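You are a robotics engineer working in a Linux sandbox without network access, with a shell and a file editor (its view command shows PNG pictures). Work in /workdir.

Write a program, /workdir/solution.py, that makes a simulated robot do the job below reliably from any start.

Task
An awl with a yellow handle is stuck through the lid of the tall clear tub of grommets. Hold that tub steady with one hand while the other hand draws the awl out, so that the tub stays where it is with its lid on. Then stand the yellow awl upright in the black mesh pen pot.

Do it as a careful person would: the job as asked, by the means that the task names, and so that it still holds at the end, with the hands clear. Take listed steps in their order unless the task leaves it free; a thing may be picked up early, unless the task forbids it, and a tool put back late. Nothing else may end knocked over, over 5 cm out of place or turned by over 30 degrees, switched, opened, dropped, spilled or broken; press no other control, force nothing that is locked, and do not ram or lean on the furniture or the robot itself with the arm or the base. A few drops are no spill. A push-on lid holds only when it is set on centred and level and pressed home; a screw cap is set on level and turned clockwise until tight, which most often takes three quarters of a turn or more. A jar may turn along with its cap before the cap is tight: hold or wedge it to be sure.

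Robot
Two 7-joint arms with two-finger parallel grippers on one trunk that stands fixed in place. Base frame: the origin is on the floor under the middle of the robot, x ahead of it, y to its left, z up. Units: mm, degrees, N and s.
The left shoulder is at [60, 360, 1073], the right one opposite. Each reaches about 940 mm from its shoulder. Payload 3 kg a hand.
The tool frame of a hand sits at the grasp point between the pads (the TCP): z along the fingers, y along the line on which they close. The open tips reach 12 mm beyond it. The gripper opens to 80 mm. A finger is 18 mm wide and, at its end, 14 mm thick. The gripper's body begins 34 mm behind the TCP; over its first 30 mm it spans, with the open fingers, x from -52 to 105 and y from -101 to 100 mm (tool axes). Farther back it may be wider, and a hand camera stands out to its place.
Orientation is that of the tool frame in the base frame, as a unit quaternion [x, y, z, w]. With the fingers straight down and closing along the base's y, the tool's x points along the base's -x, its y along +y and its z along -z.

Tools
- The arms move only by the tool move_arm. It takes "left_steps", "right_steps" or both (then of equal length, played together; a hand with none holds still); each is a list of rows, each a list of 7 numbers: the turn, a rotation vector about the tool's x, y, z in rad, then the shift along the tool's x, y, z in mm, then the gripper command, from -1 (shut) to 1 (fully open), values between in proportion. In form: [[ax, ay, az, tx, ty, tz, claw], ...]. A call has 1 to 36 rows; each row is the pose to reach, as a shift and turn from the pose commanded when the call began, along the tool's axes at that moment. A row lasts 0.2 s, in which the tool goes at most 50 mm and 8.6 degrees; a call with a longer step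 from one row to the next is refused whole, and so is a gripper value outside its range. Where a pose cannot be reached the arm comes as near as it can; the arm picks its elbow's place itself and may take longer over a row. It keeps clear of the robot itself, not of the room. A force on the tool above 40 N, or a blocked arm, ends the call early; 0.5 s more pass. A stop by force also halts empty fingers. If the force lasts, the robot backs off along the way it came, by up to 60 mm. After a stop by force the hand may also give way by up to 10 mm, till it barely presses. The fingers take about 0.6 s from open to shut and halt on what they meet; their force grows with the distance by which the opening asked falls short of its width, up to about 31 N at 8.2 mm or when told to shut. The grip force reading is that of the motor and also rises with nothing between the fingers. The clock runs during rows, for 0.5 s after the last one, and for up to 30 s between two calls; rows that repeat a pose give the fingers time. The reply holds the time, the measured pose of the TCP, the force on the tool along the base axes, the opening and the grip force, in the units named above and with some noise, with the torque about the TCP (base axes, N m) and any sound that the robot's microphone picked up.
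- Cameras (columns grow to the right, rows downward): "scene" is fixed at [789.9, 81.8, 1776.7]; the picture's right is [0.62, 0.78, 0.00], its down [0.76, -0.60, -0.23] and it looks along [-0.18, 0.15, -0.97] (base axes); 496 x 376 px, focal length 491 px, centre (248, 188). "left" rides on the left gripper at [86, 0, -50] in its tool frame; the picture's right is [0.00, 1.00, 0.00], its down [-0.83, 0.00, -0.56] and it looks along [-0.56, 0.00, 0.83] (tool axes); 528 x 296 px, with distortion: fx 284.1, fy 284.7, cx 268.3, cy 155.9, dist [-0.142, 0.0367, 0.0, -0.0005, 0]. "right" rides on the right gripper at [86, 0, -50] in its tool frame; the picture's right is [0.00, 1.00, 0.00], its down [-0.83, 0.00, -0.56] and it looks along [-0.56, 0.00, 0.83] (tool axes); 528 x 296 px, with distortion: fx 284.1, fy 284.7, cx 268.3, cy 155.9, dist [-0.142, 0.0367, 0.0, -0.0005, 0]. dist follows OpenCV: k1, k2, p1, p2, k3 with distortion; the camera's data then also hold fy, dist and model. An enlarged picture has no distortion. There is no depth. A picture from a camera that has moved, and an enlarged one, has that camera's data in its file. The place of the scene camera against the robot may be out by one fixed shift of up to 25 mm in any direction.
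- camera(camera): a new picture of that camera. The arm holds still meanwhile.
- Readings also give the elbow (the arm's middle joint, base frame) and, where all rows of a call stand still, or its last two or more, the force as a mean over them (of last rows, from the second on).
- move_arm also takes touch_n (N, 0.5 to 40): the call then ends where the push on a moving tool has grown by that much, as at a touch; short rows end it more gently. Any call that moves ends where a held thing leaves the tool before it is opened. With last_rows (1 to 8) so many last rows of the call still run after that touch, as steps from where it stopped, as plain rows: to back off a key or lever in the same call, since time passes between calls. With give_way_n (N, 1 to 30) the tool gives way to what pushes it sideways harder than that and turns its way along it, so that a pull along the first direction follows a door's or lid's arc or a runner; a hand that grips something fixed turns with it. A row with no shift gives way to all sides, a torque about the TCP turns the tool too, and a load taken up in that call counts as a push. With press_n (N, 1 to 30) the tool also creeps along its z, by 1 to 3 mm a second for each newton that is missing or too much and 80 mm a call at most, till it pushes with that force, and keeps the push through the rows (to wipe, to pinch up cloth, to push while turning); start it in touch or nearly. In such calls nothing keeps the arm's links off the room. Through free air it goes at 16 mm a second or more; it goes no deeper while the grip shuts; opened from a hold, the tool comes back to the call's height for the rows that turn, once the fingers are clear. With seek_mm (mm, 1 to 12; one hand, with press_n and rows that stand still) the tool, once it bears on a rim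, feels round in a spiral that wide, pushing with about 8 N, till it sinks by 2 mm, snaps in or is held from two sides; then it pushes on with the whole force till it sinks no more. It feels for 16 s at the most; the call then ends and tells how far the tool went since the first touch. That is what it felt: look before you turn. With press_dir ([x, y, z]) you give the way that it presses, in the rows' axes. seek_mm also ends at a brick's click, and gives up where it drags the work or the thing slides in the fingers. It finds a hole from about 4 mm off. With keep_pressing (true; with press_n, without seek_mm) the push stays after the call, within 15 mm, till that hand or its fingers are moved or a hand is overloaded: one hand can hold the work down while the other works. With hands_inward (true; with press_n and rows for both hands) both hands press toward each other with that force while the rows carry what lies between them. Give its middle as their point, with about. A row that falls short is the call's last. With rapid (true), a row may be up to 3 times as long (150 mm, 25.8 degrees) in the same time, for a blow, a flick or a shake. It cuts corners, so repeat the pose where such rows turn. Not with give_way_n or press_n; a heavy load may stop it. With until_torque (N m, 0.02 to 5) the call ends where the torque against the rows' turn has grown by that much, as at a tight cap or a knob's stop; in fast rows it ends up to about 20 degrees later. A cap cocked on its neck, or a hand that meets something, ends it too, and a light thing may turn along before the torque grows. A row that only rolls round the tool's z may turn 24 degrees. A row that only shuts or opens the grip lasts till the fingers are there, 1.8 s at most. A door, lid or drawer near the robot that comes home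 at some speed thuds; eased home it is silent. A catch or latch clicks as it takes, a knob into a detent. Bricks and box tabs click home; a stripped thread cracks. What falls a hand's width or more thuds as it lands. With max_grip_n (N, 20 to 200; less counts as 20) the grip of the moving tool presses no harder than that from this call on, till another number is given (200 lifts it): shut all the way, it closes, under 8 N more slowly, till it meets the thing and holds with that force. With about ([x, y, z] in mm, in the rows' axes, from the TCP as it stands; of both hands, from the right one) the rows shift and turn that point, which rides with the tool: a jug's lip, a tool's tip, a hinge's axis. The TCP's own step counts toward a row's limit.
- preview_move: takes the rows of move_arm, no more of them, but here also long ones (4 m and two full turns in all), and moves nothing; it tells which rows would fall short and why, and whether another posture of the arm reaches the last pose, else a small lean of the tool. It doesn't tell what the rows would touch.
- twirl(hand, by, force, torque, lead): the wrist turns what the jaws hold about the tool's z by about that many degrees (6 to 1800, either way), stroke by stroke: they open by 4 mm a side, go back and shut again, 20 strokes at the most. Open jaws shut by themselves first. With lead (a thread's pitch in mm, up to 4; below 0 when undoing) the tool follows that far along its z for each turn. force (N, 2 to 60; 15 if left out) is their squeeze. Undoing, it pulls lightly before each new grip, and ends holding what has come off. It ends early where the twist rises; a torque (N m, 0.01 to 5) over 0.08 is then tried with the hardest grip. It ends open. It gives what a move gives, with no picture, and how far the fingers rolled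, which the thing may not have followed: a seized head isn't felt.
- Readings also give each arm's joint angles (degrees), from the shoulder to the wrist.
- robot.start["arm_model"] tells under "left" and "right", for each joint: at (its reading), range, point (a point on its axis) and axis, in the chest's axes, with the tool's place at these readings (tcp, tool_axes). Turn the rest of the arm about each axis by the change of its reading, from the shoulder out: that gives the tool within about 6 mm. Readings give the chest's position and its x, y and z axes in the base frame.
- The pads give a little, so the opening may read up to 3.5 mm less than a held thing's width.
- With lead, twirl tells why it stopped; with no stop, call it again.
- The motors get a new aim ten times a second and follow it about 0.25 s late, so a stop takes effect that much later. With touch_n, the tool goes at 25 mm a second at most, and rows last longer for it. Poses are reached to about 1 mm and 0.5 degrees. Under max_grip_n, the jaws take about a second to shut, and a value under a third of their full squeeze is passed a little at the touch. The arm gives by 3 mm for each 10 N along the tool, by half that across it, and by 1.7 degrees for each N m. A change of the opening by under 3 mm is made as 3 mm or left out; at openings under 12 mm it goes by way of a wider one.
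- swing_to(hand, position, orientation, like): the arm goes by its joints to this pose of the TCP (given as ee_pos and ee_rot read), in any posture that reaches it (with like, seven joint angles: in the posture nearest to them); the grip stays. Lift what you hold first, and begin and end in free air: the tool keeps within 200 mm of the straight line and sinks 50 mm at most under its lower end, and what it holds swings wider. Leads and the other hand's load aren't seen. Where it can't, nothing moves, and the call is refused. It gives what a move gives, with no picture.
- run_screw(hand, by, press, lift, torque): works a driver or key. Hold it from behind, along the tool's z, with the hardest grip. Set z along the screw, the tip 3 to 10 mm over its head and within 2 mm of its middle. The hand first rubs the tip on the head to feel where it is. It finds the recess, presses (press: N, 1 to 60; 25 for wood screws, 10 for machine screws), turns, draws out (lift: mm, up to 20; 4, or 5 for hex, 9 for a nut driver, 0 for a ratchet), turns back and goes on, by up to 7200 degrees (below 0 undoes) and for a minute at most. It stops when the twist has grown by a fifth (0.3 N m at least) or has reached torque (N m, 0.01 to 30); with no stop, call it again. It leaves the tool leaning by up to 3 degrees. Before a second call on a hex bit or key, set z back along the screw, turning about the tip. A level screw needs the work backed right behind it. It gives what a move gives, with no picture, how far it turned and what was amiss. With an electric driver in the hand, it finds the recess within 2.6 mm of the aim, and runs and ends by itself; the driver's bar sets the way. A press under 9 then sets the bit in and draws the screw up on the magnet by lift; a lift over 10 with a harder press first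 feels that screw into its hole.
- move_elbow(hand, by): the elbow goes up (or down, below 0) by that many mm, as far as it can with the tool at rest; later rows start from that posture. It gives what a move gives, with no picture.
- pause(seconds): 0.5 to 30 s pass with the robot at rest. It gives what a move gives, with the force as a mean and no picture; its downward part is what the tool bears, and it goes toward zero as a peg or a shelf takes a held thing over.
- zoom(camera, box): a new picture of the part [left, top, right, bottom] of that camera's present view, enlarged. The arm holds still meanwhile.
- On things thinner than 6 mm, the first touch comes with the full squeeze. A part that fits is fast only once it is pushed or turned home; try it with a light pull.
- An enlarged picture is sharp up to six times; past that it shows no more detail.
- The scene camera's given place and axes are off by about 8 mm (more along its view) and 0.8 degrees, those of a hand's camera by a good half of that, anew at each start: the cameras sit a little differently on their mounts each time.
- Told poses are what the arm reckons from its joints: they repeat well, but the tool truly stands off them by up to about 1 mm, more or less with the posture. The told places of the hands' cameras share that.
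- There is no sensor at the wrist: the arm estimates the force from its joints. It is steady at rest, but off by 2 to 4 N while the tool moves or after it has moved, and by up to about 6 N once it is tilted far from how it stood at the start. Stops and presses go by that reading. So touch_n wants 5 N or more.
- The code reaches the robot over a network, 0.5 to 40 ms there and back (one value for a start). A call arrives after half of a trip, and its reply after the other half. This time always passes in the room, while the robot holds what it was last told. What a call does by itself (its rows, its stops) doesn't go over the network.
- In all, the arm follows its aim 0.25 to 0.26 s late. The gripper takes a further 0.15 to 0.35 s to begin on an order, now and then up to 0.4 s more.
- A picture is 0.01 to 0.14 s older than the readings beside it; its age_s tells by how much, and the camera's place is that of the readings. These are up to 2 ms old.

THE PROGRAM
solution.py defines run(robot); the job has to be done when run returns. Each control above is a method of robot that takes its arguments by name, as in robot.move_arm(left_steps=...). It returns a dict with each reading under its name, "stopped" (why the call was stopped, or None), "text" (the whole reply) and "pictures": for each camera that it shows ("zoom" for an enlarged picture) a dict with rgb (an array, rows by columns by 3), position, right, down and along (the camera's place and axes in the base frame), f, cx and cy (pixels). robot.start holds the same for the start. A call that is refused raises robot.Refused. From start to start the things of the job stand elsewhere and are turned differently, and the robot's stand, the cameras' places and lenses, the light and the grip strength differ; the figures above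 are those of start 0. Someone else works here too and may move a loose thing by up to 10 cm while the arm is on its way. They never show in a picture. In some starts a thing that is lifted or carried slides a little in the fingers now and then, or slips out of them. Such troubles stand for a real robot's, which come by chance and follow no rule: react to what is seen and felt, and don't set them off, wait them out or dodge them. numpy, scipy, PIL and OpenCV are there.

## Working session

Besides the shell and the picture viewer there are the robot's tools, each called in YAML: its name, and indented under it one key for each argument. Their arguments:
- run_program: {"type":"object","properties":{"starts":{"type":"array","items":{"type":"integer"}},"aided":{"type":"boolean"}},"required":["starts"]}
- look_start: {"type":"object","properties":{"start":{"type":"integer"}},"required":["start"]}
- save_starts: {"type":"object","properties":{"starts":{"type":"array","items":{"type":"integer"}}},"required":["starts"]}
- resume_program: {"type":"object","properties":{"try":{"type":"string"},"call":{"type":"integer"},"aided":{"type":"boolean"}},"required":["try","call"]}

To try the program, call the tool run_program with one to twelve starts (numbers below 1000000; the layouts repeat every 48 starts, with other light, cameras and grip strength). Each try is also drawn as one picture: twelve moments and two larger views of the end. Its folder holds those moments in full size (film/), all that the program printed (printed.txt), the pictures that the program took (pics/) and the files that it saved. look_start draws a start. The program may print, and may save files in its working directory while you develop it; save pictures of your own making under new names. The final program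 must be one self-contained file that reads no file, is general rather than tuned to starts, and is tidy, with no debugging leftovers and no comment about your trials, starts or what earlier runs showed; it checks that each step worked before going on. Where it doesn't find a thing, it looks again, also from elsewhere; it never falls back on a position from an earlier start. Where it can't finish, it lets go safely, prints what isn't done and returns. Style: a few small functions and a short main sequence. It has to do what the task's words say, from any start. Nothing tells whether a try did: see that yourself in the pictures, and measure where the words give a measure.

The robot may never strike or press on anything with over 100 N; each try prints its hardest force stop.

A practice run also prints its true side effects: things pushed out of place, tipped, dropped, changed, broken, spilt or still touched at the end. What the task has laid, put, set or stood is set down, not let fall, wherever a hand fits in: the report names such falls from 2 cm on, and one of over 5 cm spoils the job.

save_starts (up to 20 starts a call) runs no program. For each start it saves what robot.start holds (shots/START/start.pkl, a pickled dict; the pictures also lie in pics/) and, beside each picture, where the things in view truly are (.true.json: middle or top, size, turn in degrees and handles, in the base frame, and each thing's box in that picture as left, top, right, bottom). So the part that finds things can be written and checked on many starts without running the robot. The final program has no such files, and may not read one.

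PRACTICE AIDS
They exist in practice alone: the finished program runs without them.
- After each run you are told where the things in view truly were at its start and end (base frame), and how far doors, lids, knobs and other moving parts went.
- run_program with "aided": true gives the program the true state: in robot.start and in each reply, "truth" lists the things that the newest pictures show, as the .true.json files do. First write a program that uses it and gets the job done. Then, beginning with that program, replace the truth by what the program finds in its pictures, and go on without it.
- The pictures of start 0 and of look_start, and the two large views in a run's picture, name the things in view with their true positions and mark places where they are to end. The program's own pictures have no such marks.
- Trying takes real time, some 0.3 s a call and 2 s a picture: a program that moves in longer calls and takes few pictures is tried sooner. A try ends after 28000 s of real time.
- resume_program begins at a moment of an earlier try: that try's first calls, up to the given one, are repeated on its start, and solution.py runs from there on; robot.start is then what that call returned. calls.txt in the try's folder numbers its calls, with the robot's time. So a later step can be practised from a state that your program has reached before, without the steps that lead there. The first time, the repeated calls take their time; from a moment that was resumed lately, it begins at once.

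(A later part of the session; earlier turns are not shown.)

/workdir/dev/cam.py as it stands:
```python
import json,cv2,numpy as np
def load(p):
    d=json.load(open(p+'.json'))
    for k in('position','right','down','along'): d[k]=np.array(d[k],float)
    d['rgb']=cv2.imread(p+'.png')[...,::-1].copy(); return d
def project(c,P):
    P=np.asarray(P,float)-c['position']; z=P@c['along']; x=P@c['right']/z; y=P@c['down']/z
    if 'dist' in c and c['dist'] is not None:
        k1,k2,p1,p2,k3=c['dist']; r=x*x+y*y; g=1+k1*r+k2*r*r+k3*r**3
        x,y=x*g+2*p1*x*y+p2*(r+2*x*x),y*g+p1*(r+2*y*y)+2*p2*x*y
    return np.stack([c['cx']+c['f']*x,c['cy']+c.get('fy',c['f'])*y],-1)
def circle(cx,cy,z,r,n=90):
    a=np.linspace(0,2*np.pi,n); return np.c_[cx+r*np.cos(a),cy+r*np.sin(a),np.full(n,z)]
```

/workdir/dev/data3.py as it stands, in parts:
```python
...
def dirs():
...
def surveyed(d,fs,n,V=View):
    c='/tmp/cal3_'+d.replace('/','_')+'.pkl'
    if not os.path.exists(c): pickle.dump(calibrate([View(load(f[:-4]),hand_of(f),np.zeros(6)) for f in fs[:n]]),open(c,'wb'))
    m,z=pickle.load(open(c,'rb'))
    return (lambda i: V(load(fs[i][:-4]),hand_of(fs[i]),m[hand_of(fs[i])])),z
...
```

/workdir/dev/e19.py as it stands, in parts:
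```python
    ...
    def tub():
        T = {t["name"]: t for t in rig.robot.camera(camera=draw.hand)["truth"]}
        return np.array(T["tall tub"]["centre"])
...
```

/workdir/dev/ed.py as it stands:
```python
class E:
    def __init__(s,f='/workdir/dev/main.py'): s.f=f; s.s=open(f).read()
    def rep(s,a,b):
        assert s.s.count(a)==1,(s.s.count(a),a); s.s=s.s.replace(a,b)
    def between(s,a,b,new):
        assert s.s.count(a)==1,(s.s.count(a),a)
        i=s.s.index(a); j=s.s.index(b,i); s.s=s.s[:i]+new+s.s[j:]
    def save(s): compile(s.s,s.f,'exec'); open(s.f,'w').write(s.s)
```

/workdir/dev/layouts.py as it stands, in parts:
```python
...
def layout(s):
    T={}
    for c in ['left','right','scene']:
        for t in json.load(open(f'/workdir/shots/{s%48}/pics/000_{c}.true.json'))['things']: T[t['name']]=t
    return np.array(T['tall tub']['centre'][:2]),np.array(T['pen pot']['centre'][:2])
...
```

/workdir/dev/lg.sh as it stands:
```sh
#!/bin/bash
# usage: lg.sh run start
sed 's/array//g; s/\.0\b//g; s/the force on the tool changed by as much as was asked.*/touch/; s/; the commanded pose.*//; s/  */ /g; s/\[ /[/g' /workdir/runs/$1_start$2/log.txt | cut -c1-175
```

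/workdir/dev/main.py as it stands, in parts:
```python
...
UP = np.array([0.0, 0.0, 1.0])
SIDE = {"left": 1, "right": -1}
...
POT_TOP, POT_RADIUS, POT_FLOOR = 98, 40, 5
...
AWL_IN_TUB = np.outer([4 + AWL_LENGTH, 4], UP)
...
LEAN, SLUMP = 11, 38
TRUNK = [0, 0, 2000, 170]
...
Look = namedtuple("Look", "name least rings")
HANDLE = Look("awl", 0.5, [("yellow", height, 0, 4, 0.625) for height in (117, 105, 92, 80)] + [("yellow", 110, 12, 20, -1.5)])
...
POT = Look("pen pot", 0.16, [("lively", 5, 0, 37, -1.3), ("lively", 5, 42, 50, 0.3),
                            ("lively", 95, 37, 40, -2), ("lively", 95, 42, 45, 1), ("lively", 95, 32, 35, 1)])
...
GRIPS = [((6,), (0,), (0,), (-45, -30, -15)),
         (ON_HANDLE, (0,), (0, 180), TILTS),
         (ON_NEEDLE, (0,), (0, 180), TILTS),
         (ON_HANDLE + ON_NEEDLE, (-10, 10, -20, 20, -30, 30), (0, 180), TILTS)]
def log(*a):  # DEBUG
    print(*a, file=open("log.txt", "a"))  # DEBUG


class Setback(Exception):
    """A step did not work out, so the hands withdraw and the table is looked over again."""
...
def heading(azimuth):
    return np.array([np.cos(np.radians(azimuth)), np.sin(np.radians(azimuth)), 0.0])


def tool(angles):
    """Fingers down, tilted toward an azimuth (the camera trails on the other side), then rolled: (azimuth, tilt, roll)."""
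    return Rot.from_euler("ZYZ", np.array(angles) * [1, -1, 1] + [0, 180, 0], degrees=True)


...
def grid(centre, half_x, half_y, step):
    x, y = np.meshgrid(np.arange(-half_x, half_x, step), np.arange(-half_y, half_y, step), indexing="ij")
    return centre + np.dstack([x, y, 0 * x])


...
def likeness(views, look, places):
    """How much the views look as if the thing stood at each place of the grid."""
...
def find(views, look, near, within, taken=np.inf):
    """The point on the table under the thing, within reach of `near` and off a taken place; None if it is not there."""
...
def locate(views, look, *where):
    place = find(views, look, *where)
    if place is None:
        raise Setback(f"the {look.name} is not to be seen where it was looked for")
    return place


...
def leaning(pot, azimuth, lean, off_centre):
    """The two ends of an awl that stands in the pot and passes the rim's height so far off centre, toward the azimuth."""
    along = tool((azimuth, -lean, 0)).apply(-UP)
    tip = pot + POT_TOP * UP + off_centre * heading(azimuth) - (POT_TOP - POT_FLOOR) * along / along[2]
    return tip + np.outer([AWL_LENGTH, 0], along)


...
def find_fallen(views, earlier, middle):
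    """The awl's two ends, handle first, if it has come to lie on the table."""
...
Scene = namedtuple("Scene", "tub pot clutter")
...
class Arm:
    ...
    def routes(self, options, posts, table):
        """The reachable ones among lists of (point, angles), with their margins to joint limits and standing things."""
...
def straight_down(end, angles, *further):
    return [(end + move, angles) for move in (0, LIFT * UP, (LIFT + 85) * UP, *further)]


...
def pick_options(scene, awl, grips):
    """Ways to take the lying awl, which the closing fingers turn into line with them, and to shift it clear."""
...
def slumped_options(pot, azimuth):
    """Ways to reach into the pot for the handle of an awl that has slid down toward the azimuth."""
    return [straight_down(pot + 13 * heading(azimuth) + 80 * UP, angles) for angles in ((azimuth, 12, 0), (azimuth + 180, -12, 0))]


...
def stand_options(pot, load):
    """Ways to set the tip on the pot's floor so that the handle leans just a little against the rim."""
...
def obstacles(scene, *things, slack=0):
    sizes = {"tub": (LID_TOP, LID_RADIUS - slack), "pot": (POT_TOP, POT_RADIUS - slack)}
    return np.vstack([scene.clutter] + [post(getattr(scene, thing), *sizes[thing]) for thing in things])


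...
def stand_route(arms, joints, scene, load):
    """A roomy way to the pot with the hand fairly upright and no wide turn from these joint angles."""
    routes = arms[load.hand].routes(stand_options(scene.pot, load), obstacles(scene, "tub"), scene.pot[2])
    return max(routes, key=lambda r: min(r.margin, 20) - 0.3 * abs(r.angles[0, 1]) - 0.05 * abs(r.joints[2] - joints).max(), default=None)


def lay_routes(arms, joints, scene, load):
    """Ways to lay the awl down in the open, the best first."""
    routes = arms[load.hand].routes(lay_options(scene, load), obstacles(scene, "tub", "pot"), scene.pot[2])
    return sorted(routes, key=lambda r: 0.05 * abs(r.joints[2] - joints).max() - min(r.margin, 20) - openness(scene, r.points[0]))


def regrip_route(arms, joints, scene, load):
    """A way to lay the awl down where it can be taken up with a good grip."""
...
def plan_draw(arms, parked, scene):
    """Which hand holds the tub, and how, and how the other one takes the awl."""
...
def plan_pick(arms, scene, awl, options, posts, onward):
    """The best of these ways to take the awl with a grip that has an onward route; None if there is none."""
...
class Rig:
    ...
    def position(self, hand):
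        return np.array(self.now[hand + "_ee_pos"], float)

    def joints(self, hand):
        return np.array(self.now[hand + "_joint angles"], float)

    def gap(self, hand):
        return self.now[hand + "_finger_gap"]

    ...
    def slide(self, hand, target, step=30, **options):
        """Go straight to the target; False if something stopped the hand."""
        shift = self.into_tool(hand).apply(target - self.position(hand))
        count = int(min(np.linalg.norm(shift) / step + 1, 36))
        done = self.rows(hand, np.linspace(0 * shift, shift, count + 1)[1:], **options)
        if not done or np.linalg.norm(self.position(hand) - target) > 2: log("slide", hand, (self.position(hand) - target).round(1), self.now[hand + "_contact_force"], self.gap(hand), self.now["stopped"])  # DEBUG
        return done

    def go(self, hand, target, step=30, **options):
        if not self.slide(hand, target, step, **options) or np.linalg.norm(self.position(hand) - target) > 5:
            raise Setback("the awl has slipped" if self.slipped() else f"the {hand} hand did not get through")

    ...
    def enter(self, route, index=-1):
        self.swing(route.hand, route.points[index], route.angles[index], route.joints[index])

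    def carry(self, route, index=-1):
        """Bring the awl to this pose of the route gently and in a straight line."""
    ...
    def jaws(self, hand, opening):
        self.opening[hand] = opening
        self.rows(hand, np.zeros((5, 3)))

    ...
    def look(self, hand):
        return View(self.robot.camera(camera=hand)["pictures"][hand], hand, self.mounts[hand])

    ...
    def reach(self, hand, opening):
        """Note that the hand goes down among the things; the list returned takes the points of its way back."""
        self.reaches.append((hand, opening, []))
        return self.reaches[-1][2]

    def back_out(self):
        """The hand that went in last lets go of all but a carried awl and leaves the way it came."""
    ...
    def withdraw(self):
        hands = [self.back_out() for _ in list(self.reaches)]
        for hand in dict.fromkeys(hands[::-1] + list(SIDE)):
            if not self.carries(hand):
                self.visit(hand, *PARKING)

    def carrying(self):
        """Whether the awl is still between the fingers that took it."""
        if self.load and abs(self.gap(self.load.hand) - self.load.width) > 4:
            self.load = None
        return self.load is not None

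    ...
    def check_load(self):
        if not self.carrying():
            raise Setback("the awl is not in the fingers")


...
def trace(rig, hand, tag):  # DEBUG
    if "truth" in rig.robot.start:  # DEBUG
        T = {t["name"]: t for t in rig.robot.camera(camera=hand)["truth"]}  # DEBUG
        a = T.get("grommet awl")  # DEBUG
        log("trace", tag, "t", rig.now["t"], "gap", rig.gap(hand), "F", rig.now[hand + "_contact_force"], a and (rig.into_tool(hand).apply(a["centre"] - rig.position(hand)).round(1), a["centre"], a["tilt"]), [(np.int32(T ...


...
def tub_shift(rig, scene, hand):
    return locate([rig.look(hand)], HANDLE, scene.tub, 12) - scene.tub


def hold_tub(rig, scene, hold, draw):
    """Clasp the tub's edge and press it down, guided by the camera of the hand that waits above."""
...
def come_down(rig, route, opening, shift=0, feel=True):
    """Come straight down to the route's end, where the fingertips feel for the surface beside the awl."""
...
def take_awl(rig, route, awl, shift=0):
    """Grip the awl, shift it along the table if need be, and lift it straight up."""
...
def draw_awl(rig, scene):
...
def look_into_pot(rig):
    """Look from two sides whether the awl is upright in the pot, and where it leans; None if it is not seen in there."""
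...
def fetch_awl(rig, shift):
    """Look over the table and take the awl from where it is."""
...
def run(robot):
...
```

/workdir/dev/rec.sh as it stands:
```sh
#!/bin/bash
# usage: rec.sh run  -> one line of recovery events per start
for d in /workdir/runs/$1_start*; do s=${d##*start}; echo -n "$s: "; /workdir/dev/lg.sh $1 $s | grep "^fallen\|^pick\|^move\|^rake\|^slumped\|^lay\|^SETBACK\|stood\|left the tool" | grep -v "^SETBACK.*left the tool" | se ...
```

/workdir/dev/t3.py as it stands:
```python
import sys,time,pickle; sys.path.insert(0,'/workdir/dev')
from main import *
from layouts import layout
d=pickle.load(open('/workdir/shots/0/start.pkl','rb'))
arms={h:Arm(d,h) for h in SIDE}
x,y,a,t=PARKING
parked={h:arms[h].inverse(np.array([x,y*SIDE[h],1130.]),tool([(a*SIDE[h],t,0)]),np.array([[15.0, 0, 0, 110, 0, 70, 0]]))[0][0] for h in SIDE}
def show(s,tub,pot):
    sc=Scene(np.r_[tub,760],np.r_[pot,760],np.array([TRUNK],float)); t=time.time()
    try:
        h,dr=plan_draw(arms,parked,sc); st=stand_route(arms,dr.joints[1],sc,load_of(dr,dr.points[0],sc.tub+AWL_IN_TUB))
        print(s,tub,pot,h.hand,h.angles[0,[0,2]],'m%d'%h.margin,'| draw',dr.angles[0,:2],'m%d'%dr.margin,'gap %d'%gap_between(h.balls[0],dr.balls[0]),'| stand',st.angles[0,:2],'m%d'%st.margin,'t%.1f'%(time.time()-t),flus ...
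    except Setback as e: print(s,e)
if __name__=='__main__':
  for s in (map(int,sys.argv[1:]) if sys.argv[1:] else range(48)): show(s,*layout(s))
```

```bash
cd /workdir; cp dev/main.py dev/main_v8.py; cat > /tmp/e30.py <<'EOF'
import sys; sys.path.insert(0,'/workdir/dev')
from ed import E
e=E()
e.between('POT = Look("pen pot"','CLUTTER = ','''POT = Look("pen pot", 0.14, [("lively", 5, 0, 37, -0.6), ("grey", 5, 0, 37, 0.6), ("grey", 5, 42, 50, -0.6),
                            ("lively", 95, 37, 40, -2), ("lively", 95, 42, 45, 1), ("lively", 95, 32, 35, 1)])
''')
e.between('class BadGrip','def heading','')
e.rep('locate(views, POT, middle, 620, tub)','locate(views, POT._replace(least=0.25), middle, 620, tub)')
e.between('def stand_route','def lay_routes','''def stand_route(arms, joints, scene, load):
    """A roomy way to the pot that keeps over the table, with the hand fairly upright and no wide turn from these joint angles."""
    def merit(route):
        overhang = max(0, min(scene.tub[0], scene.pot[0]) - route.points[2, 0])
        return min(route.margin, 20) - 0.3 * abs(route.angles[0, 1]) - 0.05 * abs(route.joints[2] - joints).max() - 0.1 * overhang

    return max(arms[load.hand].routes(stand_options(scene.pot, load), obstacles(scene, "tub"), scene.pot[2]), key=merit, default=None)


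''')
e.between('def tub_shift','def hold_tub','''def tub_shift(rig, hand):
    return locate([rig.look(hand)], HANDLE, rig.scene.tub, 12) - rig.scene.tub


''')
e.rep('def hold_tub(rig, scene, hold, draw)','def hold_tub(rig, hold, draw)')
e.s=e.s.replace('tub_shift(rig, scene, ','tub_shift(rig, ')
e.between('def draw_awl','def look_into_pot','''def draw_awl(rig):
    hold, draw = plan_draw(rig.arms, {hand: rig.joints(hand) for hand in SIDE}, rig.scene)
    log("plan", hold.hand, hold.angles[0], int(hold.margin), draw.angles[0], int(draw.margin))  # DEBUG
    hold_tub(rig, hold, draw)
    shift = tub_shift(rig, draw.hand)
    trace(rig, draw.hand, "held")  # DEBUG
    come_down(rig, draw, 28, shift)
    rig.scene, rig.drawn = rig.scene._replace(tub=rig.scene.tub + shift), True
    take_awl(rig, draw, rig.scene.tub + AWL_IN_TUB)
    rig.withdraw()
    trace(rig, draw.hand, "let go")  # DEBUG


def pick_up_awl(rig, awl):
    """Take the awl up from the table; where it lies too badly for a good grip, move it into the open instead."""
    posts = obstacles(rig.scene, "tub", "pot", slack=3)
    for grips in GRIPS:
        onward = stand_route if grips is GRIPS[0] else regrip_route
        route = plan_pick(rig.arms, rig.scene, awl, pick_options(rig.scene, awl, grips), posts, onward)
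        if route:
            break
    else:
        raise Setback("the awl lies where no hand gets at it")
    log("pick" if grips is GRIPS[0] else "move", route.hand, route.points[0].round(), route.angles[0], int(route.margin), GRIPS.index(grips), (route.points[3] - route.points[0]).round())  # DEBUG
    rig.enter(route, 2)
    come_down(rig, route, 28)
    take_awl(rig, route, awl, route.points[3] - route.points[0])
    if onward is regrip_route:
        lay_awl(rig)


def take_from_pot(rig, azimuth):
    """Take out the awl, which has slid down in the pot, so that it can be stood up anew."""
    awl = leaning(rig.scene.pot, azimuth, SLUMP, POT_RADIUS - 4)
    route = plan_pick(rig.arms, rig.scene, awl, slumped_options(rig.scene.pot, azimuth), obstacles(rig.scene, "tub"), stand_route)
    if route is None:
        raise Setback("no hand gets at the awl that has slid down in the pot")
    log("slumped", route.hand, route.points[0].round(), route.angles[0], int(route.margin))  # DEBUG
    rig.enter(route, 2)
    come_down(rig, route, 19, feel=False)
    take_awl(rig, route, awl)


def lay_awl(rig):
    """Lay the awl down in the open, where it can be taken up with a better grip."""
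    hand = rig.load.hand
    state = rig.arms, rig.joints(hand), rig.scene, rig.load
    lay = regrip_route(*state) or next(iter(lay_routes(*state)), None)
    if lay is None:
        raise Setback("there is no room to lay the awl down")
    end, _, above = lay.points
    log("lay", end.round(), lay.angles[0], int(lay.margin))  # DEBUG
    rig.carry(lay)
    rig.reach(hand, 28).append(above)
    rig.go(hand, end + 40 * UP, 15)
    rig.slide(hand, end - 10 * UP, 2.5, touch_n=7)
    trace(rig, hand, "laid")  # DEBUG
    rig.load = None
    rig.back_out()


def come_over_pot(rig):
    """Bring the awl over the pot, following the pot if it stands elsewhere by now; the route and its correction."""
    hand = rig.load.hand
    for _ in range(3):
        route, views = stand_route(rig.arms, rig.joints(hand), rig.scene, rig.load), []
        if route is None:
            raise Setback("this grip does not bring the awl into the pot")
        log("stand", route.angles[0], int(route.margin))  # DEBUG
        for index in (2, 1):
            rig.carry(route, index)
            views.append(rig.look(hand))
        pot = locate(views, POT, rig.scene.pot, 130, rig.scene.tub)
        shift = locate(views, POT, pot, 12) - rig.scene.pot
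        rig.scene = rig.scene._replace(pot=rig.scene.pot + shift)
        if np.linalg.norm(shift) < 10 and find(views[1:], POT, rig.scene.pot, 5) is not None:
            return route, shift
    raise Setback("the pot does not stay in one place")


def stand_awl(rig):
    """Lower the awl until its tip bears on the pot's floor, and let it lean against the rim."""
    route, shift = come_over_pot(rig)
    hand, (end, entry) = route.hand, route.points[:2] + shift
    trace(rig, hand, "entry")  # DEBUG
    way_back = rig.reach(hand, 20)
    way_back.append(entry)
    rig.go(hand, entry)
    on_floor = rig.slide(hand, end + 15 * UP, 8, touch_n=8) and not rig.slide(hand, end - 8 * UP, 1.5, touch_n=5)
    log("down", (rig.position(hand) - end).round(1))  # DEBUG
    trace(rig, hand, "down")  # DEBUG
    rig.check_load()
    if not on_floor:
        raise Setback("the awl did not come down on the floor of the pot")
    rig.load = None
    rig.jaws(hand, 16)
    way_back.append(rig.position(hand) + 40 * UP)
    rig.back_out()
    trace(rig, hand, "stood")  # DEBUG


''')
e.between('    if tub is not None:\n        draw_awl','def run(robot)','''    if tub is None:
        pick_up_awl(rig, find_fallen(views, rig.first_views, middle))
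    else:
        draw_awl(rig)


def put_away(rig):
    """Take both hands back and lay down an awl that is still in the fingers."""
    rig.withdraw()
    if rig.carrying():
        lay_awl(rig)
        rig.withdraw()


def work_round(rig, number):
    """Do what is still to be done; True once the awl is seen to stand in the pot."""
    if number:
        put_away(rig)
    in_pot = look_into_pot(rig) if rig.drawn else None
    if in_pot is None:
        fetch_awl(rig, (0, 40, -40)[number % 3])
    elif in_pot[0]:
        return True
    else:
        take_from_pot(rig, in_pot[1])
    if rig.carrying():
        stand_awl(rig)
    return False


''')
e.save()
EOF
cd /tmp; python e30.py; cat /workdir/dev/data3.py; cat /workdir/dev/layouts.py | head -20
```

```text
import sys,glob,pickle,os; sys.path.insert(0,'/workdir/dev')
from cam import load
import main; from main import *
from layouts import layout
main.log=lambda *a: None
def hand_of(f): return f.split('_')[-1][:-4]
def dirs():
    out={}
    for d in sorted(glob.glob('/workdir/runs/0*_start*')):
        fs=sorted(glob.glob(d+'/pics/*.png'))[3:]
        if int(d.split('/')[-1][:3])>=26 and len(fs)>=6 and [hand_of(f) for f in fs[:6]]==['left','right']*3 and os.path.basename(fs[0])=='002_left.png':
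            n=8 if len(fs)>=8 and [hand_of(f) for f in fs[6:8]]==['left','right'] and int(os.path.basename(fs[7])[:3])<21 else 6
            if int(d.split('/')[-1][:3])>=42: n=12
            out[int(d.split('start')[-1])]=(d,fs,n)
    return out
def surveyed(d,fs,n,V=View):
    c='/tmp/cal3_'+d.replace('/','_')+'.pkl'
    if not os.path.exists(c): pickle.dump(calibrate([View(load(f[:-4]),hand_of(f),np.zeros(6)) for f in fs[:n]]),open(c,'wb'))
    m,z=pickle.load(open(c,'rb'))
    return (lambda i: V(load(fs[i][:-4]),hand_of(fs[i]),m[hand_of(fs[i])])),z
if __name__=='__main__':
    R=[]
    for s,(d,fs,n) in sorted(dirs().items()):
        get,z=surveyed(d,fs,n); v=[get(i) for i in range(n)]; tub,pot=layout(s%48)
        P=grid(np.array([600.,0,z]),675,675,2); S=likeness(v,POT,P)*(np.linalg.norm(P[...,:2]-[600,0],axis=2)<620)*(np.linalg.norm(P[...,:2]-tub,axis=2)>70)
        near=np.linalg.norm(P[...,:2]-pot,axis=2)<20; f=(S*~near); R.append((round((S*near).max()-f.max(),2),s,n,round((S*near).max(),2),round(f.max(),2),pot.tolist(),P.reshape(-1,3)[f.argmax(),:2].tolist()))
    print(len(R)); [print(*r) for r in sorted(R)[:14]]
import json,numpy as np
def layout(s):
    T={}
    for c in ['left','right','scene']:
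        for t in json.load(open(f'/workdir/shots/{s%48}/pics/000_{c}.true.json'))['things']: T[t['name']]=t
    return np.array(T['tall tub']['centre'][:2]),np.array(T['pen pot']['centre'][:2])
if __name__=='__main__':
  L=np.array([60,360]);R=np.array([60,-360]);n=np.linalg.norm
  for s in range(48):
    t,p=layout(s)
    l=max(n(t-L),n(p-L)); r=max(n(t-R),n(p-R))
    print(s,t,p,'tubL %d tubR %d potL %d potR %d | L %d R %d best %s%d'%(n(t-L),n(t-R),n(p-L),n(p-R),l,r,'L' if l<r else 'R',min(l,r)),'sep %d az %d'%(n(p-t),np.degrees(np.arctan2(*(p-t)[::-1]))), '***' if min(l,r)>780 else '')
```

```bash
cd /tmp; cat > /workdir/dev/t31.py <<'EOF'
import sys; sys.path.insert(0,'/workdir/dev')
from data3 import *
R=[]
for s,(d,fs,n) in sorted(dirs().items()):
    if s in (11,14,71,52): continue
    get,z=surveyed(d,fs,n); tub,pot=layout(s%48); k=0
    for i in range(n,min(len(fs),n+12)):
        c=load(fs[i][:-4]); r=np.r_[pot,z+50]-c['position']
        if np.linalg.norm(r[:2])>260 or r@c['along']/np.linalg.norm(r)<0.85 or c['position'][2]-z>340: continue
        v=get(i); P=grid(np.r_[pot,z],186,186,1); dist=np.linalg.norm(P[...,:2]-pot,axis=2); ok=(dist<130)&(np.linalg.norm(P[...,:2]-tub,axis=2)>70); row=[s,i]
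        S=likeness([v],POT,P)*ok; t=S*(dist<10); row+=[t.max(),(S*(dist>15)).max(),dist.ravel()[t.argmax()]]
        R.append(row+[c['position'][2]-z,np.linalg.norm(r[:2])]); 
R=np.array(R); np.set_printoptions(suppress=True,linewidth=150)
print(len(R)); print(np.percentile(R[:,2:],[0,5,25,50,75,95,100],axis=0).round(2)); print(R[np.argsort(R[:,2])[:24]].round(2)); print(R[np.argsort(-R[:,3])[:6]].round(2))
EOF
time python /workdir/dev/t31.py
```

```text
128
[[  0.     0.     0.   170.22  14.9 ]
 [  0.43   0.09   0.   273.2   16.46]
 [  0.56   0.13   1.   289.17 108.22]
 [  0.66   0.16   1.41 297.15 125.75]
 [  0.77   0.2    2.24 301.84 152.01]
 [  0.87   0.24   4.12 330.22 212.81]
 [  0.94   0.29 263.04 332.52 249.3 ]]
[[ 56.    23.    -0.     0.05 263.04 252.3  131.63]
 [ 58.    18.     0.     0.   263.04 170.22 223.42]
 [ 58.    20.     0.19   0.1    9.43 294.32 223.84]
 [ 58.    19.     0.26   0.07   6.   294.72 223.53]
 [187.    21.     0.32   0.07   1.41 290.07 147.58]
 [ 91.    21.     0.33   0.12   1.41 289.22 148.72]
 [ 56.    22.     0.42   0.17   2.24 283.6  176.19]
 [ 56.    21.     0.43   0.17   3.   283.8  176.18]
 [ 41.    14.     0.49   0.22   1.41 289.18 149.21]
 [ 33.    15.     0.49   0.09   2.24 277.89 188.1 ]
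 [ 42.    15.     0.5    0.22   0.   290.64 159.29]
 [ 42.    14.     0.5    0.23   0.   290.64 159.29]
 [ 41.    15.     0.5    0.22   1.   289.38 149.31]
 [ 33.    16.     0.5    0.09   2.24 277.49 188.1 ]
 [ 24.    17.     0.5    0.15   1.   297.2  157.29]
 [139.    22.     0.51   0.13   3.16 289.64 151.81]
 [ 24.    16.     0.51   0.15   1.   297.1  157.38]
 [ 43.    15.     0.51   0.2    2.   289.17 153.39]
 [ 81.    18.     0.51   0.15   1.   278.13 193.11]
 [ 81.    17.     0.51   0.15   1.   278.33 192.81]
 [ 43.    14.     0.51   0.2    2.   289.17 153.44]
 [139.    21.     0.52   0.13   3.16 289.64 151.61]
 [ 43.    16.     0.52   0.2    2.24 273.27 153.46]
 [ 43.    17.     0.52   0.2    2.24 273.37 153.46]]
[[  8.    17.     0.62   0.29   0.   273.1  152.97]
 [  8.    16.     0.62   0.29   0.   273.2  152.76]
 [109.    18.     0.86   0.26   0.   290.54 152.68]
 [109.    17.     0.86   0.26   0.   290.24 152.75]
 [ 42.    16.     0.56   0.24   1.41 271.74 158.5 ]
 [ 42.    17.     0.56   0.24   0.   271.94 158.45]]
real	1m13.265s
user	0m43.404s
sys	0m2.336s
```

```bash
cd /tmp; cat > /workdir/dev/t32.py <<'EOF'
import sys; sys.path.insert(0,'/workdir/dev')
from t3 import *
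import main
def opts(pot,az,tilts,skews):
    return [straight_down(pot + 13 * heading(az) + 80 * UP, (az+skew+turn, tilt*(1 if turn==0 else -1), 0)) for turn in (0,180) for tilt in tilts for skew in skews]
tot=np.zeros(4); n=0
for s in range(int(sys.argv[1]),48,3):
    tub,pot=layout(s); sc=Scene(np.r_[tub,760],np.r_[pot,760],np.array([TRUNK],float)); row=''
    for az in range(15*(s%3),360,45):
        awl=leaning(sc.pot,az,SLUMP,POT_RADIUS-4); n+=1
        for k,(t,sk,on) in enumerate([((12,),(0,),stand_route),((12,0,24),(0,),stand_route),((12,0,24),(0,),regrip_route),((12,0,24),(0,-10,10),stand_route)]):
            if plan_pick(arms,sc,awl,opts(sc.pot,az,t,sk),obstacles(sc,'tub'),on): tot[k]+=1; row+=str(k); break
        else: row+='X'
    print(s,pot,row,flush=True)
print(tot,n)
EOF
(python /workdir/dev/t32.py 0 > a0.txt &  python /workdir/dev/t32.py 1 > a1.txt; wait); cat a0.txt a1.txt | paste - - - -
```

```text
0 [829. 380.] 00011100	3 [652. 155.] 00000000	6 [ 486. -176.] 00000000	9 [646. -60.] 00000000
12 [525. 228.] 00000000	15 [575. -55.] 10000000	18 [673. 199.] 00000000	21 [539. -96.] 00000000
24 [479. 222.] 00000000	27 [796. 135.] 00011100	30 [588. 412.] 00000000	33 [775. 359.] 00000000
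36 [497.  35.] 00000000	39 [593. 321.] 00000000	42 [584. 340.] 00000000	45 [615. 211.] 00000000
[121.   7.   0.   0.] 128	1 [570.  78.] 00000000	4 [577. 228.] 00000000	7 [777.  66.] 00111000
10 [ 673. -139.] 00010001	13 [831. 226.] 00111100	16 [620.  29.] 00000000	19 [578. 386.] 00000000
22 [741. 163.] 00000000	25 [573.  92.] 00000000	28 [508. 255.] 00000000	31 [556. 235.] 00000000
34 [568. 152.] 00000000	37 [620. 279.] 00000000	40 [674. 231.] 00000000	43 [384. 325.] 00001111
46 [728. 411.] 00000000	[115.  13.   0.   0.] 128		
```

```bash
cd /tmp; cat > /workdir/dev/t32.py <<'EOF'
import sys; sys.path.insert(0,'/workdir/dev')
from t3 import *
def opts(pot,az,tilts):
    return [straight_down(pot + 13 * heading(az) + 80 * UP, (az+turn, tilt*(1 if turn==0 else -1), 0)) for turn in (0,180) for tilt in tilts]
for s in map(int,sys.argv[1:]):
    tub,pot=layout(s); sc=Scene(np.r_[tub,760],np.r_[pot,760],np.array([TRUNK],float)); row=''
    for az in range(0,360,20):
        awl=leaning(sc.pot,az,SLUMP,POT_RADIUS-4)
        row+=''.join('.' if not plan_pick(arms,sc,awl,opts(sc.pot,az,(t,)),obstacles(sc,'tub'),stand_route) else c for t,c in ((12,'t'),(0,'0'),(-10,'m')))+' '
    print(s,pot,row,flush=True)
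EOF
(python /workdir/dev/t32.py 0 27 15 10 > a0.txt &  python /workdir/dev/t32.py 43 13 7 > a1.txt; wait); cat a0.txt a1.txt; cat /workdir/dev/e16.py
```

```text
0 [829. 380.] t0. t0. t0. t0. t0m t0m .0m .0m .0m .0m .0m .0m .0m t0m t0m t0. t0. t0. 
27 [796. 135.] t0. t0. t0. t0m t0m .0m .0m .0m .0m .0m .0m .0m t0m t0m t0. t0. t0. t0. 
15 [575. -55.] .0m t0m t0m t0m t0m t0m t0m t0m .0m t0. t0. t0m t0m t0m t0m t0m t0. .0. 
10 [ 673. -139.] t0m t0m t0m t0m t0m t0m t0m .0m .0. t0. t0m t0m t0m t0m t0m t0. .0. .0m 
43 [384. 325.] t0m t0. t0. t0. t.. t.. t.. t.. t.. t0. .0. .0m .0m .0m .0m .0m .0m .0m 
13 [831. 226.] t.. t.. t.. t.. t0. .0m .0m .0m .0m .0m .0m .0m .0m t0. t.. t.. t.. t.. 
7 [777.  66.] t.. t.. t0. t0. t0m .0m .0m .0m .0m .0m .0m .0m t0m t0. t0. t.. t.. t.. 


_stand, _count = come_over_pot, [0]
def come_over_pot(rig, scene):
    """Practice only: let go of the awl once on the way, to get fallen awls to recover."""
    _count[0] += 1
    if _count[0] == 1:
        rng = np.random.default_rng(int(abs(scene.pot[0] * 1000)))
        hand = rig.load.hand
        rig.slide(hand, rig.position(hand) + rng.uniform(0.25, 0.75) * (scene.pot - scene.tub), 20)
        rig.jaws(hand, 28)
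    return _stand(rig, scene)


ROUNDS = 9
```

```bash
cd /tmp; cat > /tmp/e31.py <<'EOF'
import sys; sys.path.insert(0,'/workdir/dev')
from ed import E
e=E()
e.rep(' and find(views[1:], POT, rig.scene.pot, 5) is not None:',':')
e.rep('''    return [straight_down(pot + 13 * heading(azimuth) + 80 * UP, angles) for angles in ((azimuth, 12, 0), (azimuth + 180, -12, 0))]
''','''    for turn, tilt in ((0, 12), (0, 0), (180, 0), (180, -12)):
        yield straight_down(pot + 13 * heading(azimuth) + 80 * UP, (azimuth + turn, tilt, 0))
''')
e.save()
EOF
python e31.py; cd /workdir; cp dev/main.py solution.py; cat >> solution.py <<'EOF'


_stand, _count = come_over_pot, [0]
def come_over_pot(rig):
    """Practice only: let the awl fall into the pot once, to get slumped awls to recover."""
    _count[0] += 1
    route, shift = _stand(rig)
    if _count[0] == 1:
        hand = rig.load.hand
        down = tool(route.angles[0]).apply(rig.load.tip) * [1, 1, 0]
        rig.slide(hand, route.points[1] + shift + 12 * down / np.linalg.norm(down), 20)
        rig.slide(hand, route.points[0] + shift + 12 * down / np.linalg.norm(down) + 45 * UP, 10, touch_n=8)
        rig.jaws(hand, 20)
        rig.slide(hand, route.points[1] + shift, 20)
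        rig.check_load()
    return route, shift


def slumped_options(pot, azimuth):
    for turn, tilt in ((0, 0), (180, 0)):
        yield straight_down(pot + 13 * heading(azimuth) + 80 * UP, (azimuth + turn, tilt, 0))


ROUNDS = 7
EOF
```

```text
(no output)
```

run_program:
  starts: [235,96,103,109,106,123]
  aided: true

```text
start 235: the program ran to its end; ended at 395 s after 180 calls; force stops 0; side effects: none; picture: runs/043_start235/film.png
truly, at the start (base frame, mm): tall tub middle [498.0, -150.0, 812.0], turned -90.0 degrees; grommet awl middle [497.0, -150.0, 819.0], turned -70.0 degrees; pen pot middle [384.0, 325.0, 809.0], turned 51.0 degrees; tall tub lid middle [498.0, -150.0, 863.0], turned -90.0 degrees
truly, at the end (base frame, mm): tall tub middle [499.0, -153.0, 812.0], turned -92.0 degrees; grommet awl middle [431.0, 295.0, 818.0], turned 70.0 degrees; pen pot middle [440.0, 312.0, 809.0], turned 52.0 degrees
truly, parts that move: tool case lid turns from 0 (shut) to 105 (open) degrees: -0 at the start, -0 to -0 on the way, -0 at the end
Looking again, because the awl is not in the fingers.
Done: the awl stands in the pen pot.

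start 96: the program ran to its end; ended at 233 s after 106 calls; force stops 0; side effects: none; picture: runs/043_start96/film.png
truly, at the start (base frame, mm): tall tub middle [650.0, 28.0, 812.0], turned -90.0 degrees; grommet awl middle [649.0, 28.0, 819.0], turned -70.0 degrees; pen pot middle [829.0, 380.0, 809.0], turned -151.0 degrees; tall tub lid middle [650.0, 28.0, 863.0], turned -90.0 degrees
truly, at the end (base frame, mm): tall tub middle [651.0, 30.0, 812.0], turned -93.0 degrees; grommet awl middle [820.0, 399.0, 818.0], turned -41.0 degrees; pen pot middle [826.0, 379.0, 809.0], turned -153.0 degrees
truly, parts that move: tool case lid turns from 0 (shut) to 105 (open) degrees: -0 at the start, -0 to -0 on the way, -0 at the end
Looking again, because the awl is not in the fingers.
Done: the awl stands in the pen pot.

start 103: the program ran to its end; ended at 230 s after 107 calls; force stops 0; side effects: none; picture: runs/043_start103/film.png
truly, at the start (base frame, mm): tall tub middle [667.0, -200.0, 812.0], turned -90.0 degrees; grommet awl middle [666.0, -200.0, 819.0], turned -70.0 degrees; pen pot middle [777.0, 66.0, 809.0], turned -109.0 degrees; tall tub lid middle [667.0, -200.0, 863.0], turned -90.0 degrees
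truly, at the end (base frame, mm): tall tub middle [668.0, -202.0, 812.0], turned -87.0 degrees; grommet awl middle [766.0, 44.0, 819.0], turned -157.0 degrees; pen pot middle [777.0, 64.0, 809.0], turned -111.0 degrees
Looking again, because the awl is not in the fingers.
Done: the awl stands in the pen pot.

start 109: the program ran to its end; ended at 221 s after 105 calls; force stops 0; side effects: none; picture: runs/043_start109/film.png
truly, at the start (base frame, mm): tall tub middle [700.0, 27.0, 812.0], turned -90.0 degrees; grommet awl middle [699.0, 27.0, 819.0], turned -70.0 degrees; pen pot middle [831.0, 226.0, 809.0], turned -14.0 degrees; tall tub lid middle [700.0, 27.0, 863.0], turned -90.0 degrees
truly, at the end (base frame, mm): tall tub middle [702.0, 28.0, 812.0], turned -92.0 degrees; grommet awl middle [834.0, 249.0, 818.0], turned -131.0 degrees; pen pot middle [829.0, 227.0, 809.0], turned -13.0 degrees
Looking again, because the awl is not in the fingers.
Done: the awl stands in the pen pot.

start 106: the program ran to its end; ended at 293 s after 138 calls; force stops 0; side effects: none; picture: runs/043_start106/film.png
truly, at the start (base frame, mm): tall tub middle [600.0, -264.0, 812.0], turned -90.0 degrees; grommet awl middle [599.0, -264.0, 819.0], turned -70.0 degrees; pen pot middle [673.0, -139.0, 809.0], turned 1.0 degrees; tall tub lid middle [600.0, -264.0, 863.0], turned -90.0 degrees
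truly, at the end (base frame, mm): tall tub middle [601.0, -266.0, 812.0], turned -87.0 degrees; grommet awl middle [673.0, -166.0, 818.0], turned -128.0 degrees; pen pot middle [671.0, -144.0, 809.0], turned 8.0 degrees
truly, parts that move: tool case lid turns from 0 (shut) to 105 (open) degrees: -0 at the start, -0 to -0 on the way, -0 at the end
Looking again, because the awl is not in the fingers.
Looking again, because the right hand did not get through.
Looking again, because the right hand did not get through.
Done: the awl stands in the pen pot.

start 123: the program ran to its end; ended at 231 s after 105 calls; force stops 0; side effects: none; picture: runs/043_start123/film.png
truly, at the start (base frame, mm): tall tub middle [609.0, -150.0, 812.0], turned -90.0 degrees; grommet awl middle [608.0, -150.0, 819.0], turned -70.0 degrees; pen pot middle [796.0, 135.0, 809.0], turned 98.0 degrees; tall tub lid middle [609.0, -150.0, 863.0], turned -90.0 degrees
truly, at the end (base frame, mm): tall tub middle [612.0, -146.0, 812.0], turned -94.0 degrees; grommet awl middle [803.0, 109.0, 819.0], turned -127.0 degrees; pen pot middle [798.0, 132.0, 809.0], turned 99.0 degrees
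Looking again, because the awl is not in the fingers.
Done: the awl stands in the pen pot.
```

```bash
cd /workdir; dev/rec.sh 043; dev/lg.sh 043 106 | grep -v "^trace\|^carry" | sed -n 12,70p; dev/lg.sh 043 235 | grep -v "^trace\|^carry" | sed -n 1,70p
```

```text
103: !the awl is not in the fingers No slumped-l(420,0) stood10 

106: !the awl is not in the fingers No slumped-r(432,0) !the right hand did not get throu slumped-r(432,0) !the right hand did not get throu slumped-r(436,0) stood13 

109: !the awl is not in the fingers No slumped-l(316,0) stood12 

123: !the awl is not in the fingers No slumped-l(308,0) stood10 

235: @430,201/292 move-r(292,-55) lay [386. 91. 779.] [405. -55. 0.] 52 @407,112/46 pick-l(-134,-30) stood14 

96: !the awl is not in the fingers No slumped-l(324,0) stood13 

slide left [0.3 0.7 -5.5] [-1.5, 0.3, -1.4] 50 None
stand [90. 11. 0.] 40
find pen pot 130 [672. -138. 759.8] 0.71
find pen pot 12 [672.5 -138.5 759.8] 0.74
SETBACK 156.5 the awl is not in the fingers None
find pen pot 130 [673.5 -139.5 759.8] 0.72
find pen pot 12 [673. -138.5 759.8] 0.77
in pot False 252 0.29 0.44
slumped right [669. -151. 840.] [432. 0. 0.] 25
slide right [0.4 0.3 5.4] [1.6, 1.2, 2] 19.2 stopped in row 16 (right hand): touch
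SETBACK 183.9 the right hand did not get through stopped in row 16 (right hand): touch
find pen pot 130 [672. -139.5 759.8] 0.74
find pen pot 12 [672.5 -139. 759.8] 0.78
in pot False 252 0.28 0.46
slumped right [668. -151. 840.] [432. 0. 0.] 25
slide right [0.6 1. 5. ] [-0.2, 1.9, 1.2] 19.6 stopped in row 16 (right hand): touch
SETBACK 217.5 the right hand did not get through stopped in row 16 (right hand): touch
find pen pot 130 [671.5 -138. 759.8] 0.75
find pen pot 12 [671.5 -139. 759.8] 0.78
in pot False 256 0.27 0.46
slumped right [668. -152. 840.] [436. 0. 0.] 25
slide right [0.9 2.5 3.9] [-1.6, 1.4, 8.1] 18.9 None
take [0.5 2.2 2.6] -38 [-47.4 -0. 77.6]
slide right [-0.1 -0.6 -2.8] [0.2, 1.2, -1.8] 9.6 None
stand [90. -27. 0.] 49
find pen pot 130 [670.5 -138. 759.8] 0.74
find pen pot 12 [671. -138.5 759.8] 0.77
slide right [0.1 -0.1 7.7] [-1.9, 0.8, 0.2] 9.6 stopped in row 13 (right hand): touch
down [0.1 -0.1 -0.3]
find pen pot 130 [670. -143.5 759.8] 0.74
find pen pot 12 [670.5 -144. 759.8] 0.76
in pot True 276 0.65 0.15
find tub 620 [497. -147. 759.8] 1.11
find pen pot 620 [387. 327. 759.8] 0.52
plan left [-110. 72. -45.] 49 [60. 0. 0.] 23
find awl 12 [498. -146. 759.8] 0.57
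find awl 12 [498. -146. 759.8] 0.59
find awl 12 [498.5 -145.5 759.8] 0.78
slide left [0.4 0.4 7.5] [0, 0.5, -0.1] 50.2 stopped in row 9 (left hand): touch
hold [-0.2 -0.5 3.3] [-1.8, 1.9, 17] 35.9 7.8
find awl 12 [503. -147.5 759.8] 0.86
slide right [0.1 0. 9.8] [1.8, -2.7, 3.3] 28.1 stopped in row 16 (right hand): touch
take [5.9 -0.5 -0. ] 0 [-0. -0. 115.]
slide left [-1.8 0. -2.8] [-0.5, -0.3, -1.7] 50.4 None
stand [120. 11. 0.] 47
SETBACK 148.9 the awl is not in the fingers stopped in row 24 (right hand): the held thing left the tool
find pen pot 130 [386. 326. 759.8] 0.74
find pen pot 12 [386. 326. 759.8] 0.76
in pot True 340 0.12 0
find tub 20 [497. -136. 759.8] 0.32
find pen pot 620 [385. 327. 759.8] 0.43
fallen [409.50786813 252.54367709 765.30254649] 292 0.65 0.35 middle [430. 201. 765.]
move right [420. 227. 775.] [292. -55. 0.] 49 1 [0. 0. 0.]
slide right [0.9 0.4 13.3] [1.3, -0.2, 3.7] 28.1 stopped in row 14 (right hand): touch
take [0.8 0.3 3.6] -145 [-58.7 -0. -60.2]
lay [386. 91. 779.] [405. -55. 0.] 52
slide right [0.2 0.2 10.2] [2.6, 1.3, 1.7] 9.9 stopped in row 19 (right hand): touch
find pen pot 130 [442. 314. 759.8] 0.73
find pen pot 12 [442.5 313. 759.8] 0.79
in pot True 184 0.1 -0
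find tub 20 [505.5 -151. 759.8] 0.34
find pen pot 620 [443. 313. 759.8] 0.69
fallen [368.10683259 71.61320399 765.30254649] 46 0.49 0.27 middle [407. 112. 765.]
pick left [372. 76. 775.] [-134. -30. 0.] 8 0 [0. 0. 0.]
slide left [0.3 0.2 9.6] [1.8, 1, 1.8] 28.3 stopped in row 17 (left hand): touch
take [0.3 0.1 -0.3] 60 [85.8 -0. 60.8]
stand [240. 49. 0.] 23
find pen pot 130 [442. 314. 759.8] 0.41
find pen pot 12 [443. 314. 759.8] 0.44
slide left [0.5 0.3 6.1] [0.2, 0.5, 0] 10.9 stopped in row 13 (left hand): touch
down [0.5 0.3 -1.9]
find pen pot 130 [442. 313. 759.8] 0.71
find pen pot 12 [442.5 313. 759.8] 0.74
in pot True 236 0.44 0.18
```

View /workdir/runs/043_start235/film.png

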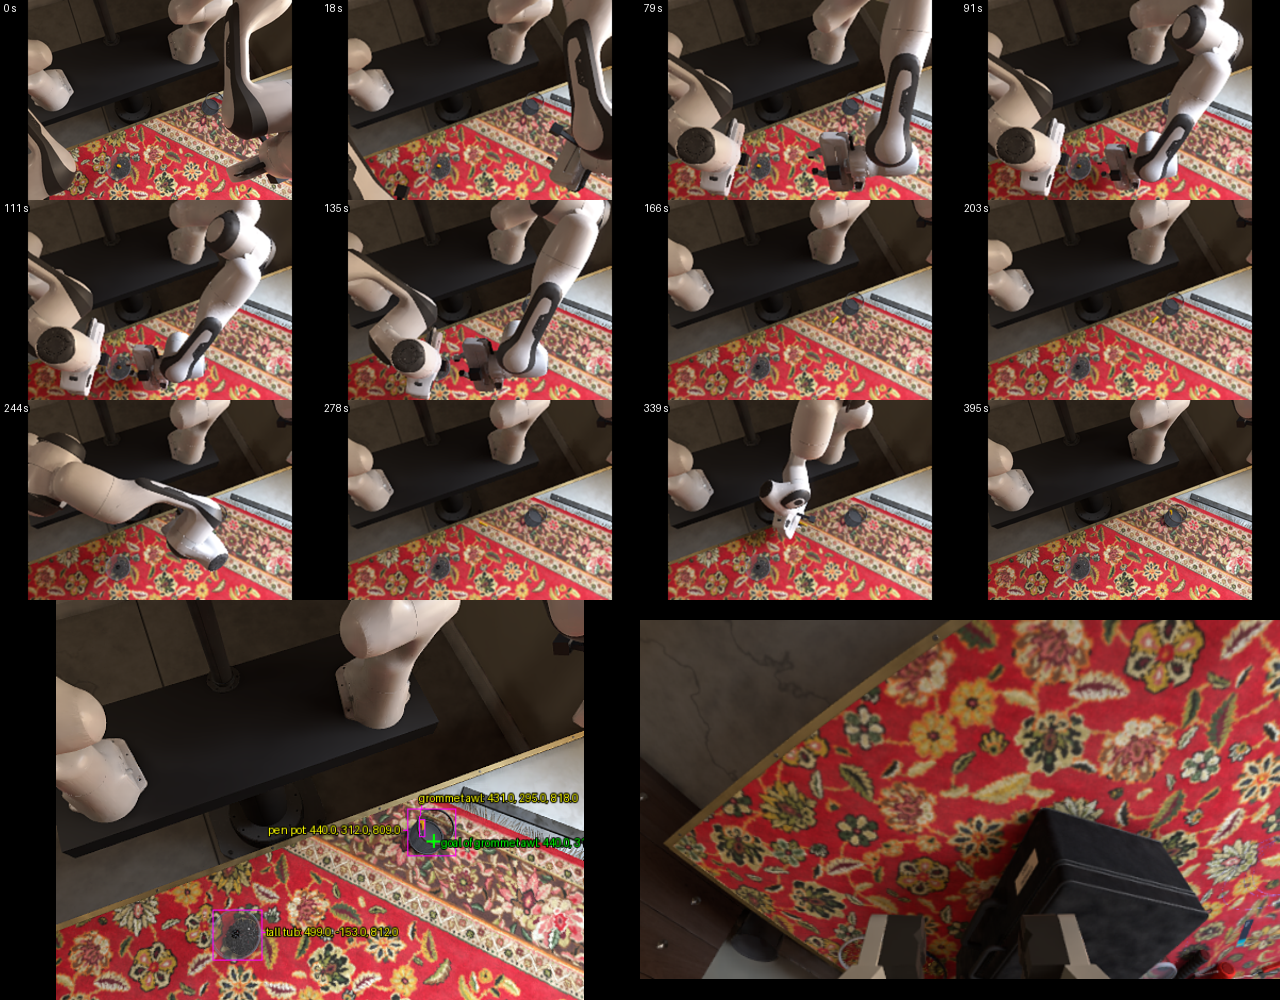

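```bash
cd /tmp; cat > /tmp/e32.py <<'EOF'
import sys; sys.path.insert(0,'/workdir/dev')
from ed import E
e=E()
e.rep('''    take_awl(rig, draw, rig.scene.tub + AWL_IN_TUB)
''','''    held_at = rig.position(hold.hand)
    take_awl(rig, draw, rig.scene.tub + AWL_IN_TUB)
    log("holder", (rig.position(hold.hand) - held_at).round(1), rig.now[hold.hand + "_contact_force"], rig.gap(hold.hand), rig.now[hold.hand + "_gripper_force"])  # DEBUG
    if np.linalg.norm(rig.position(hold.hand) - held_at) > 5:
        print("Not done as asked: the tub or its lid gave way while the awl was drawn.")
''')
e.save()
EOF
python e32.py; cd /workdir; cp dev/main.py solution.py
```

```text
(no output)
```

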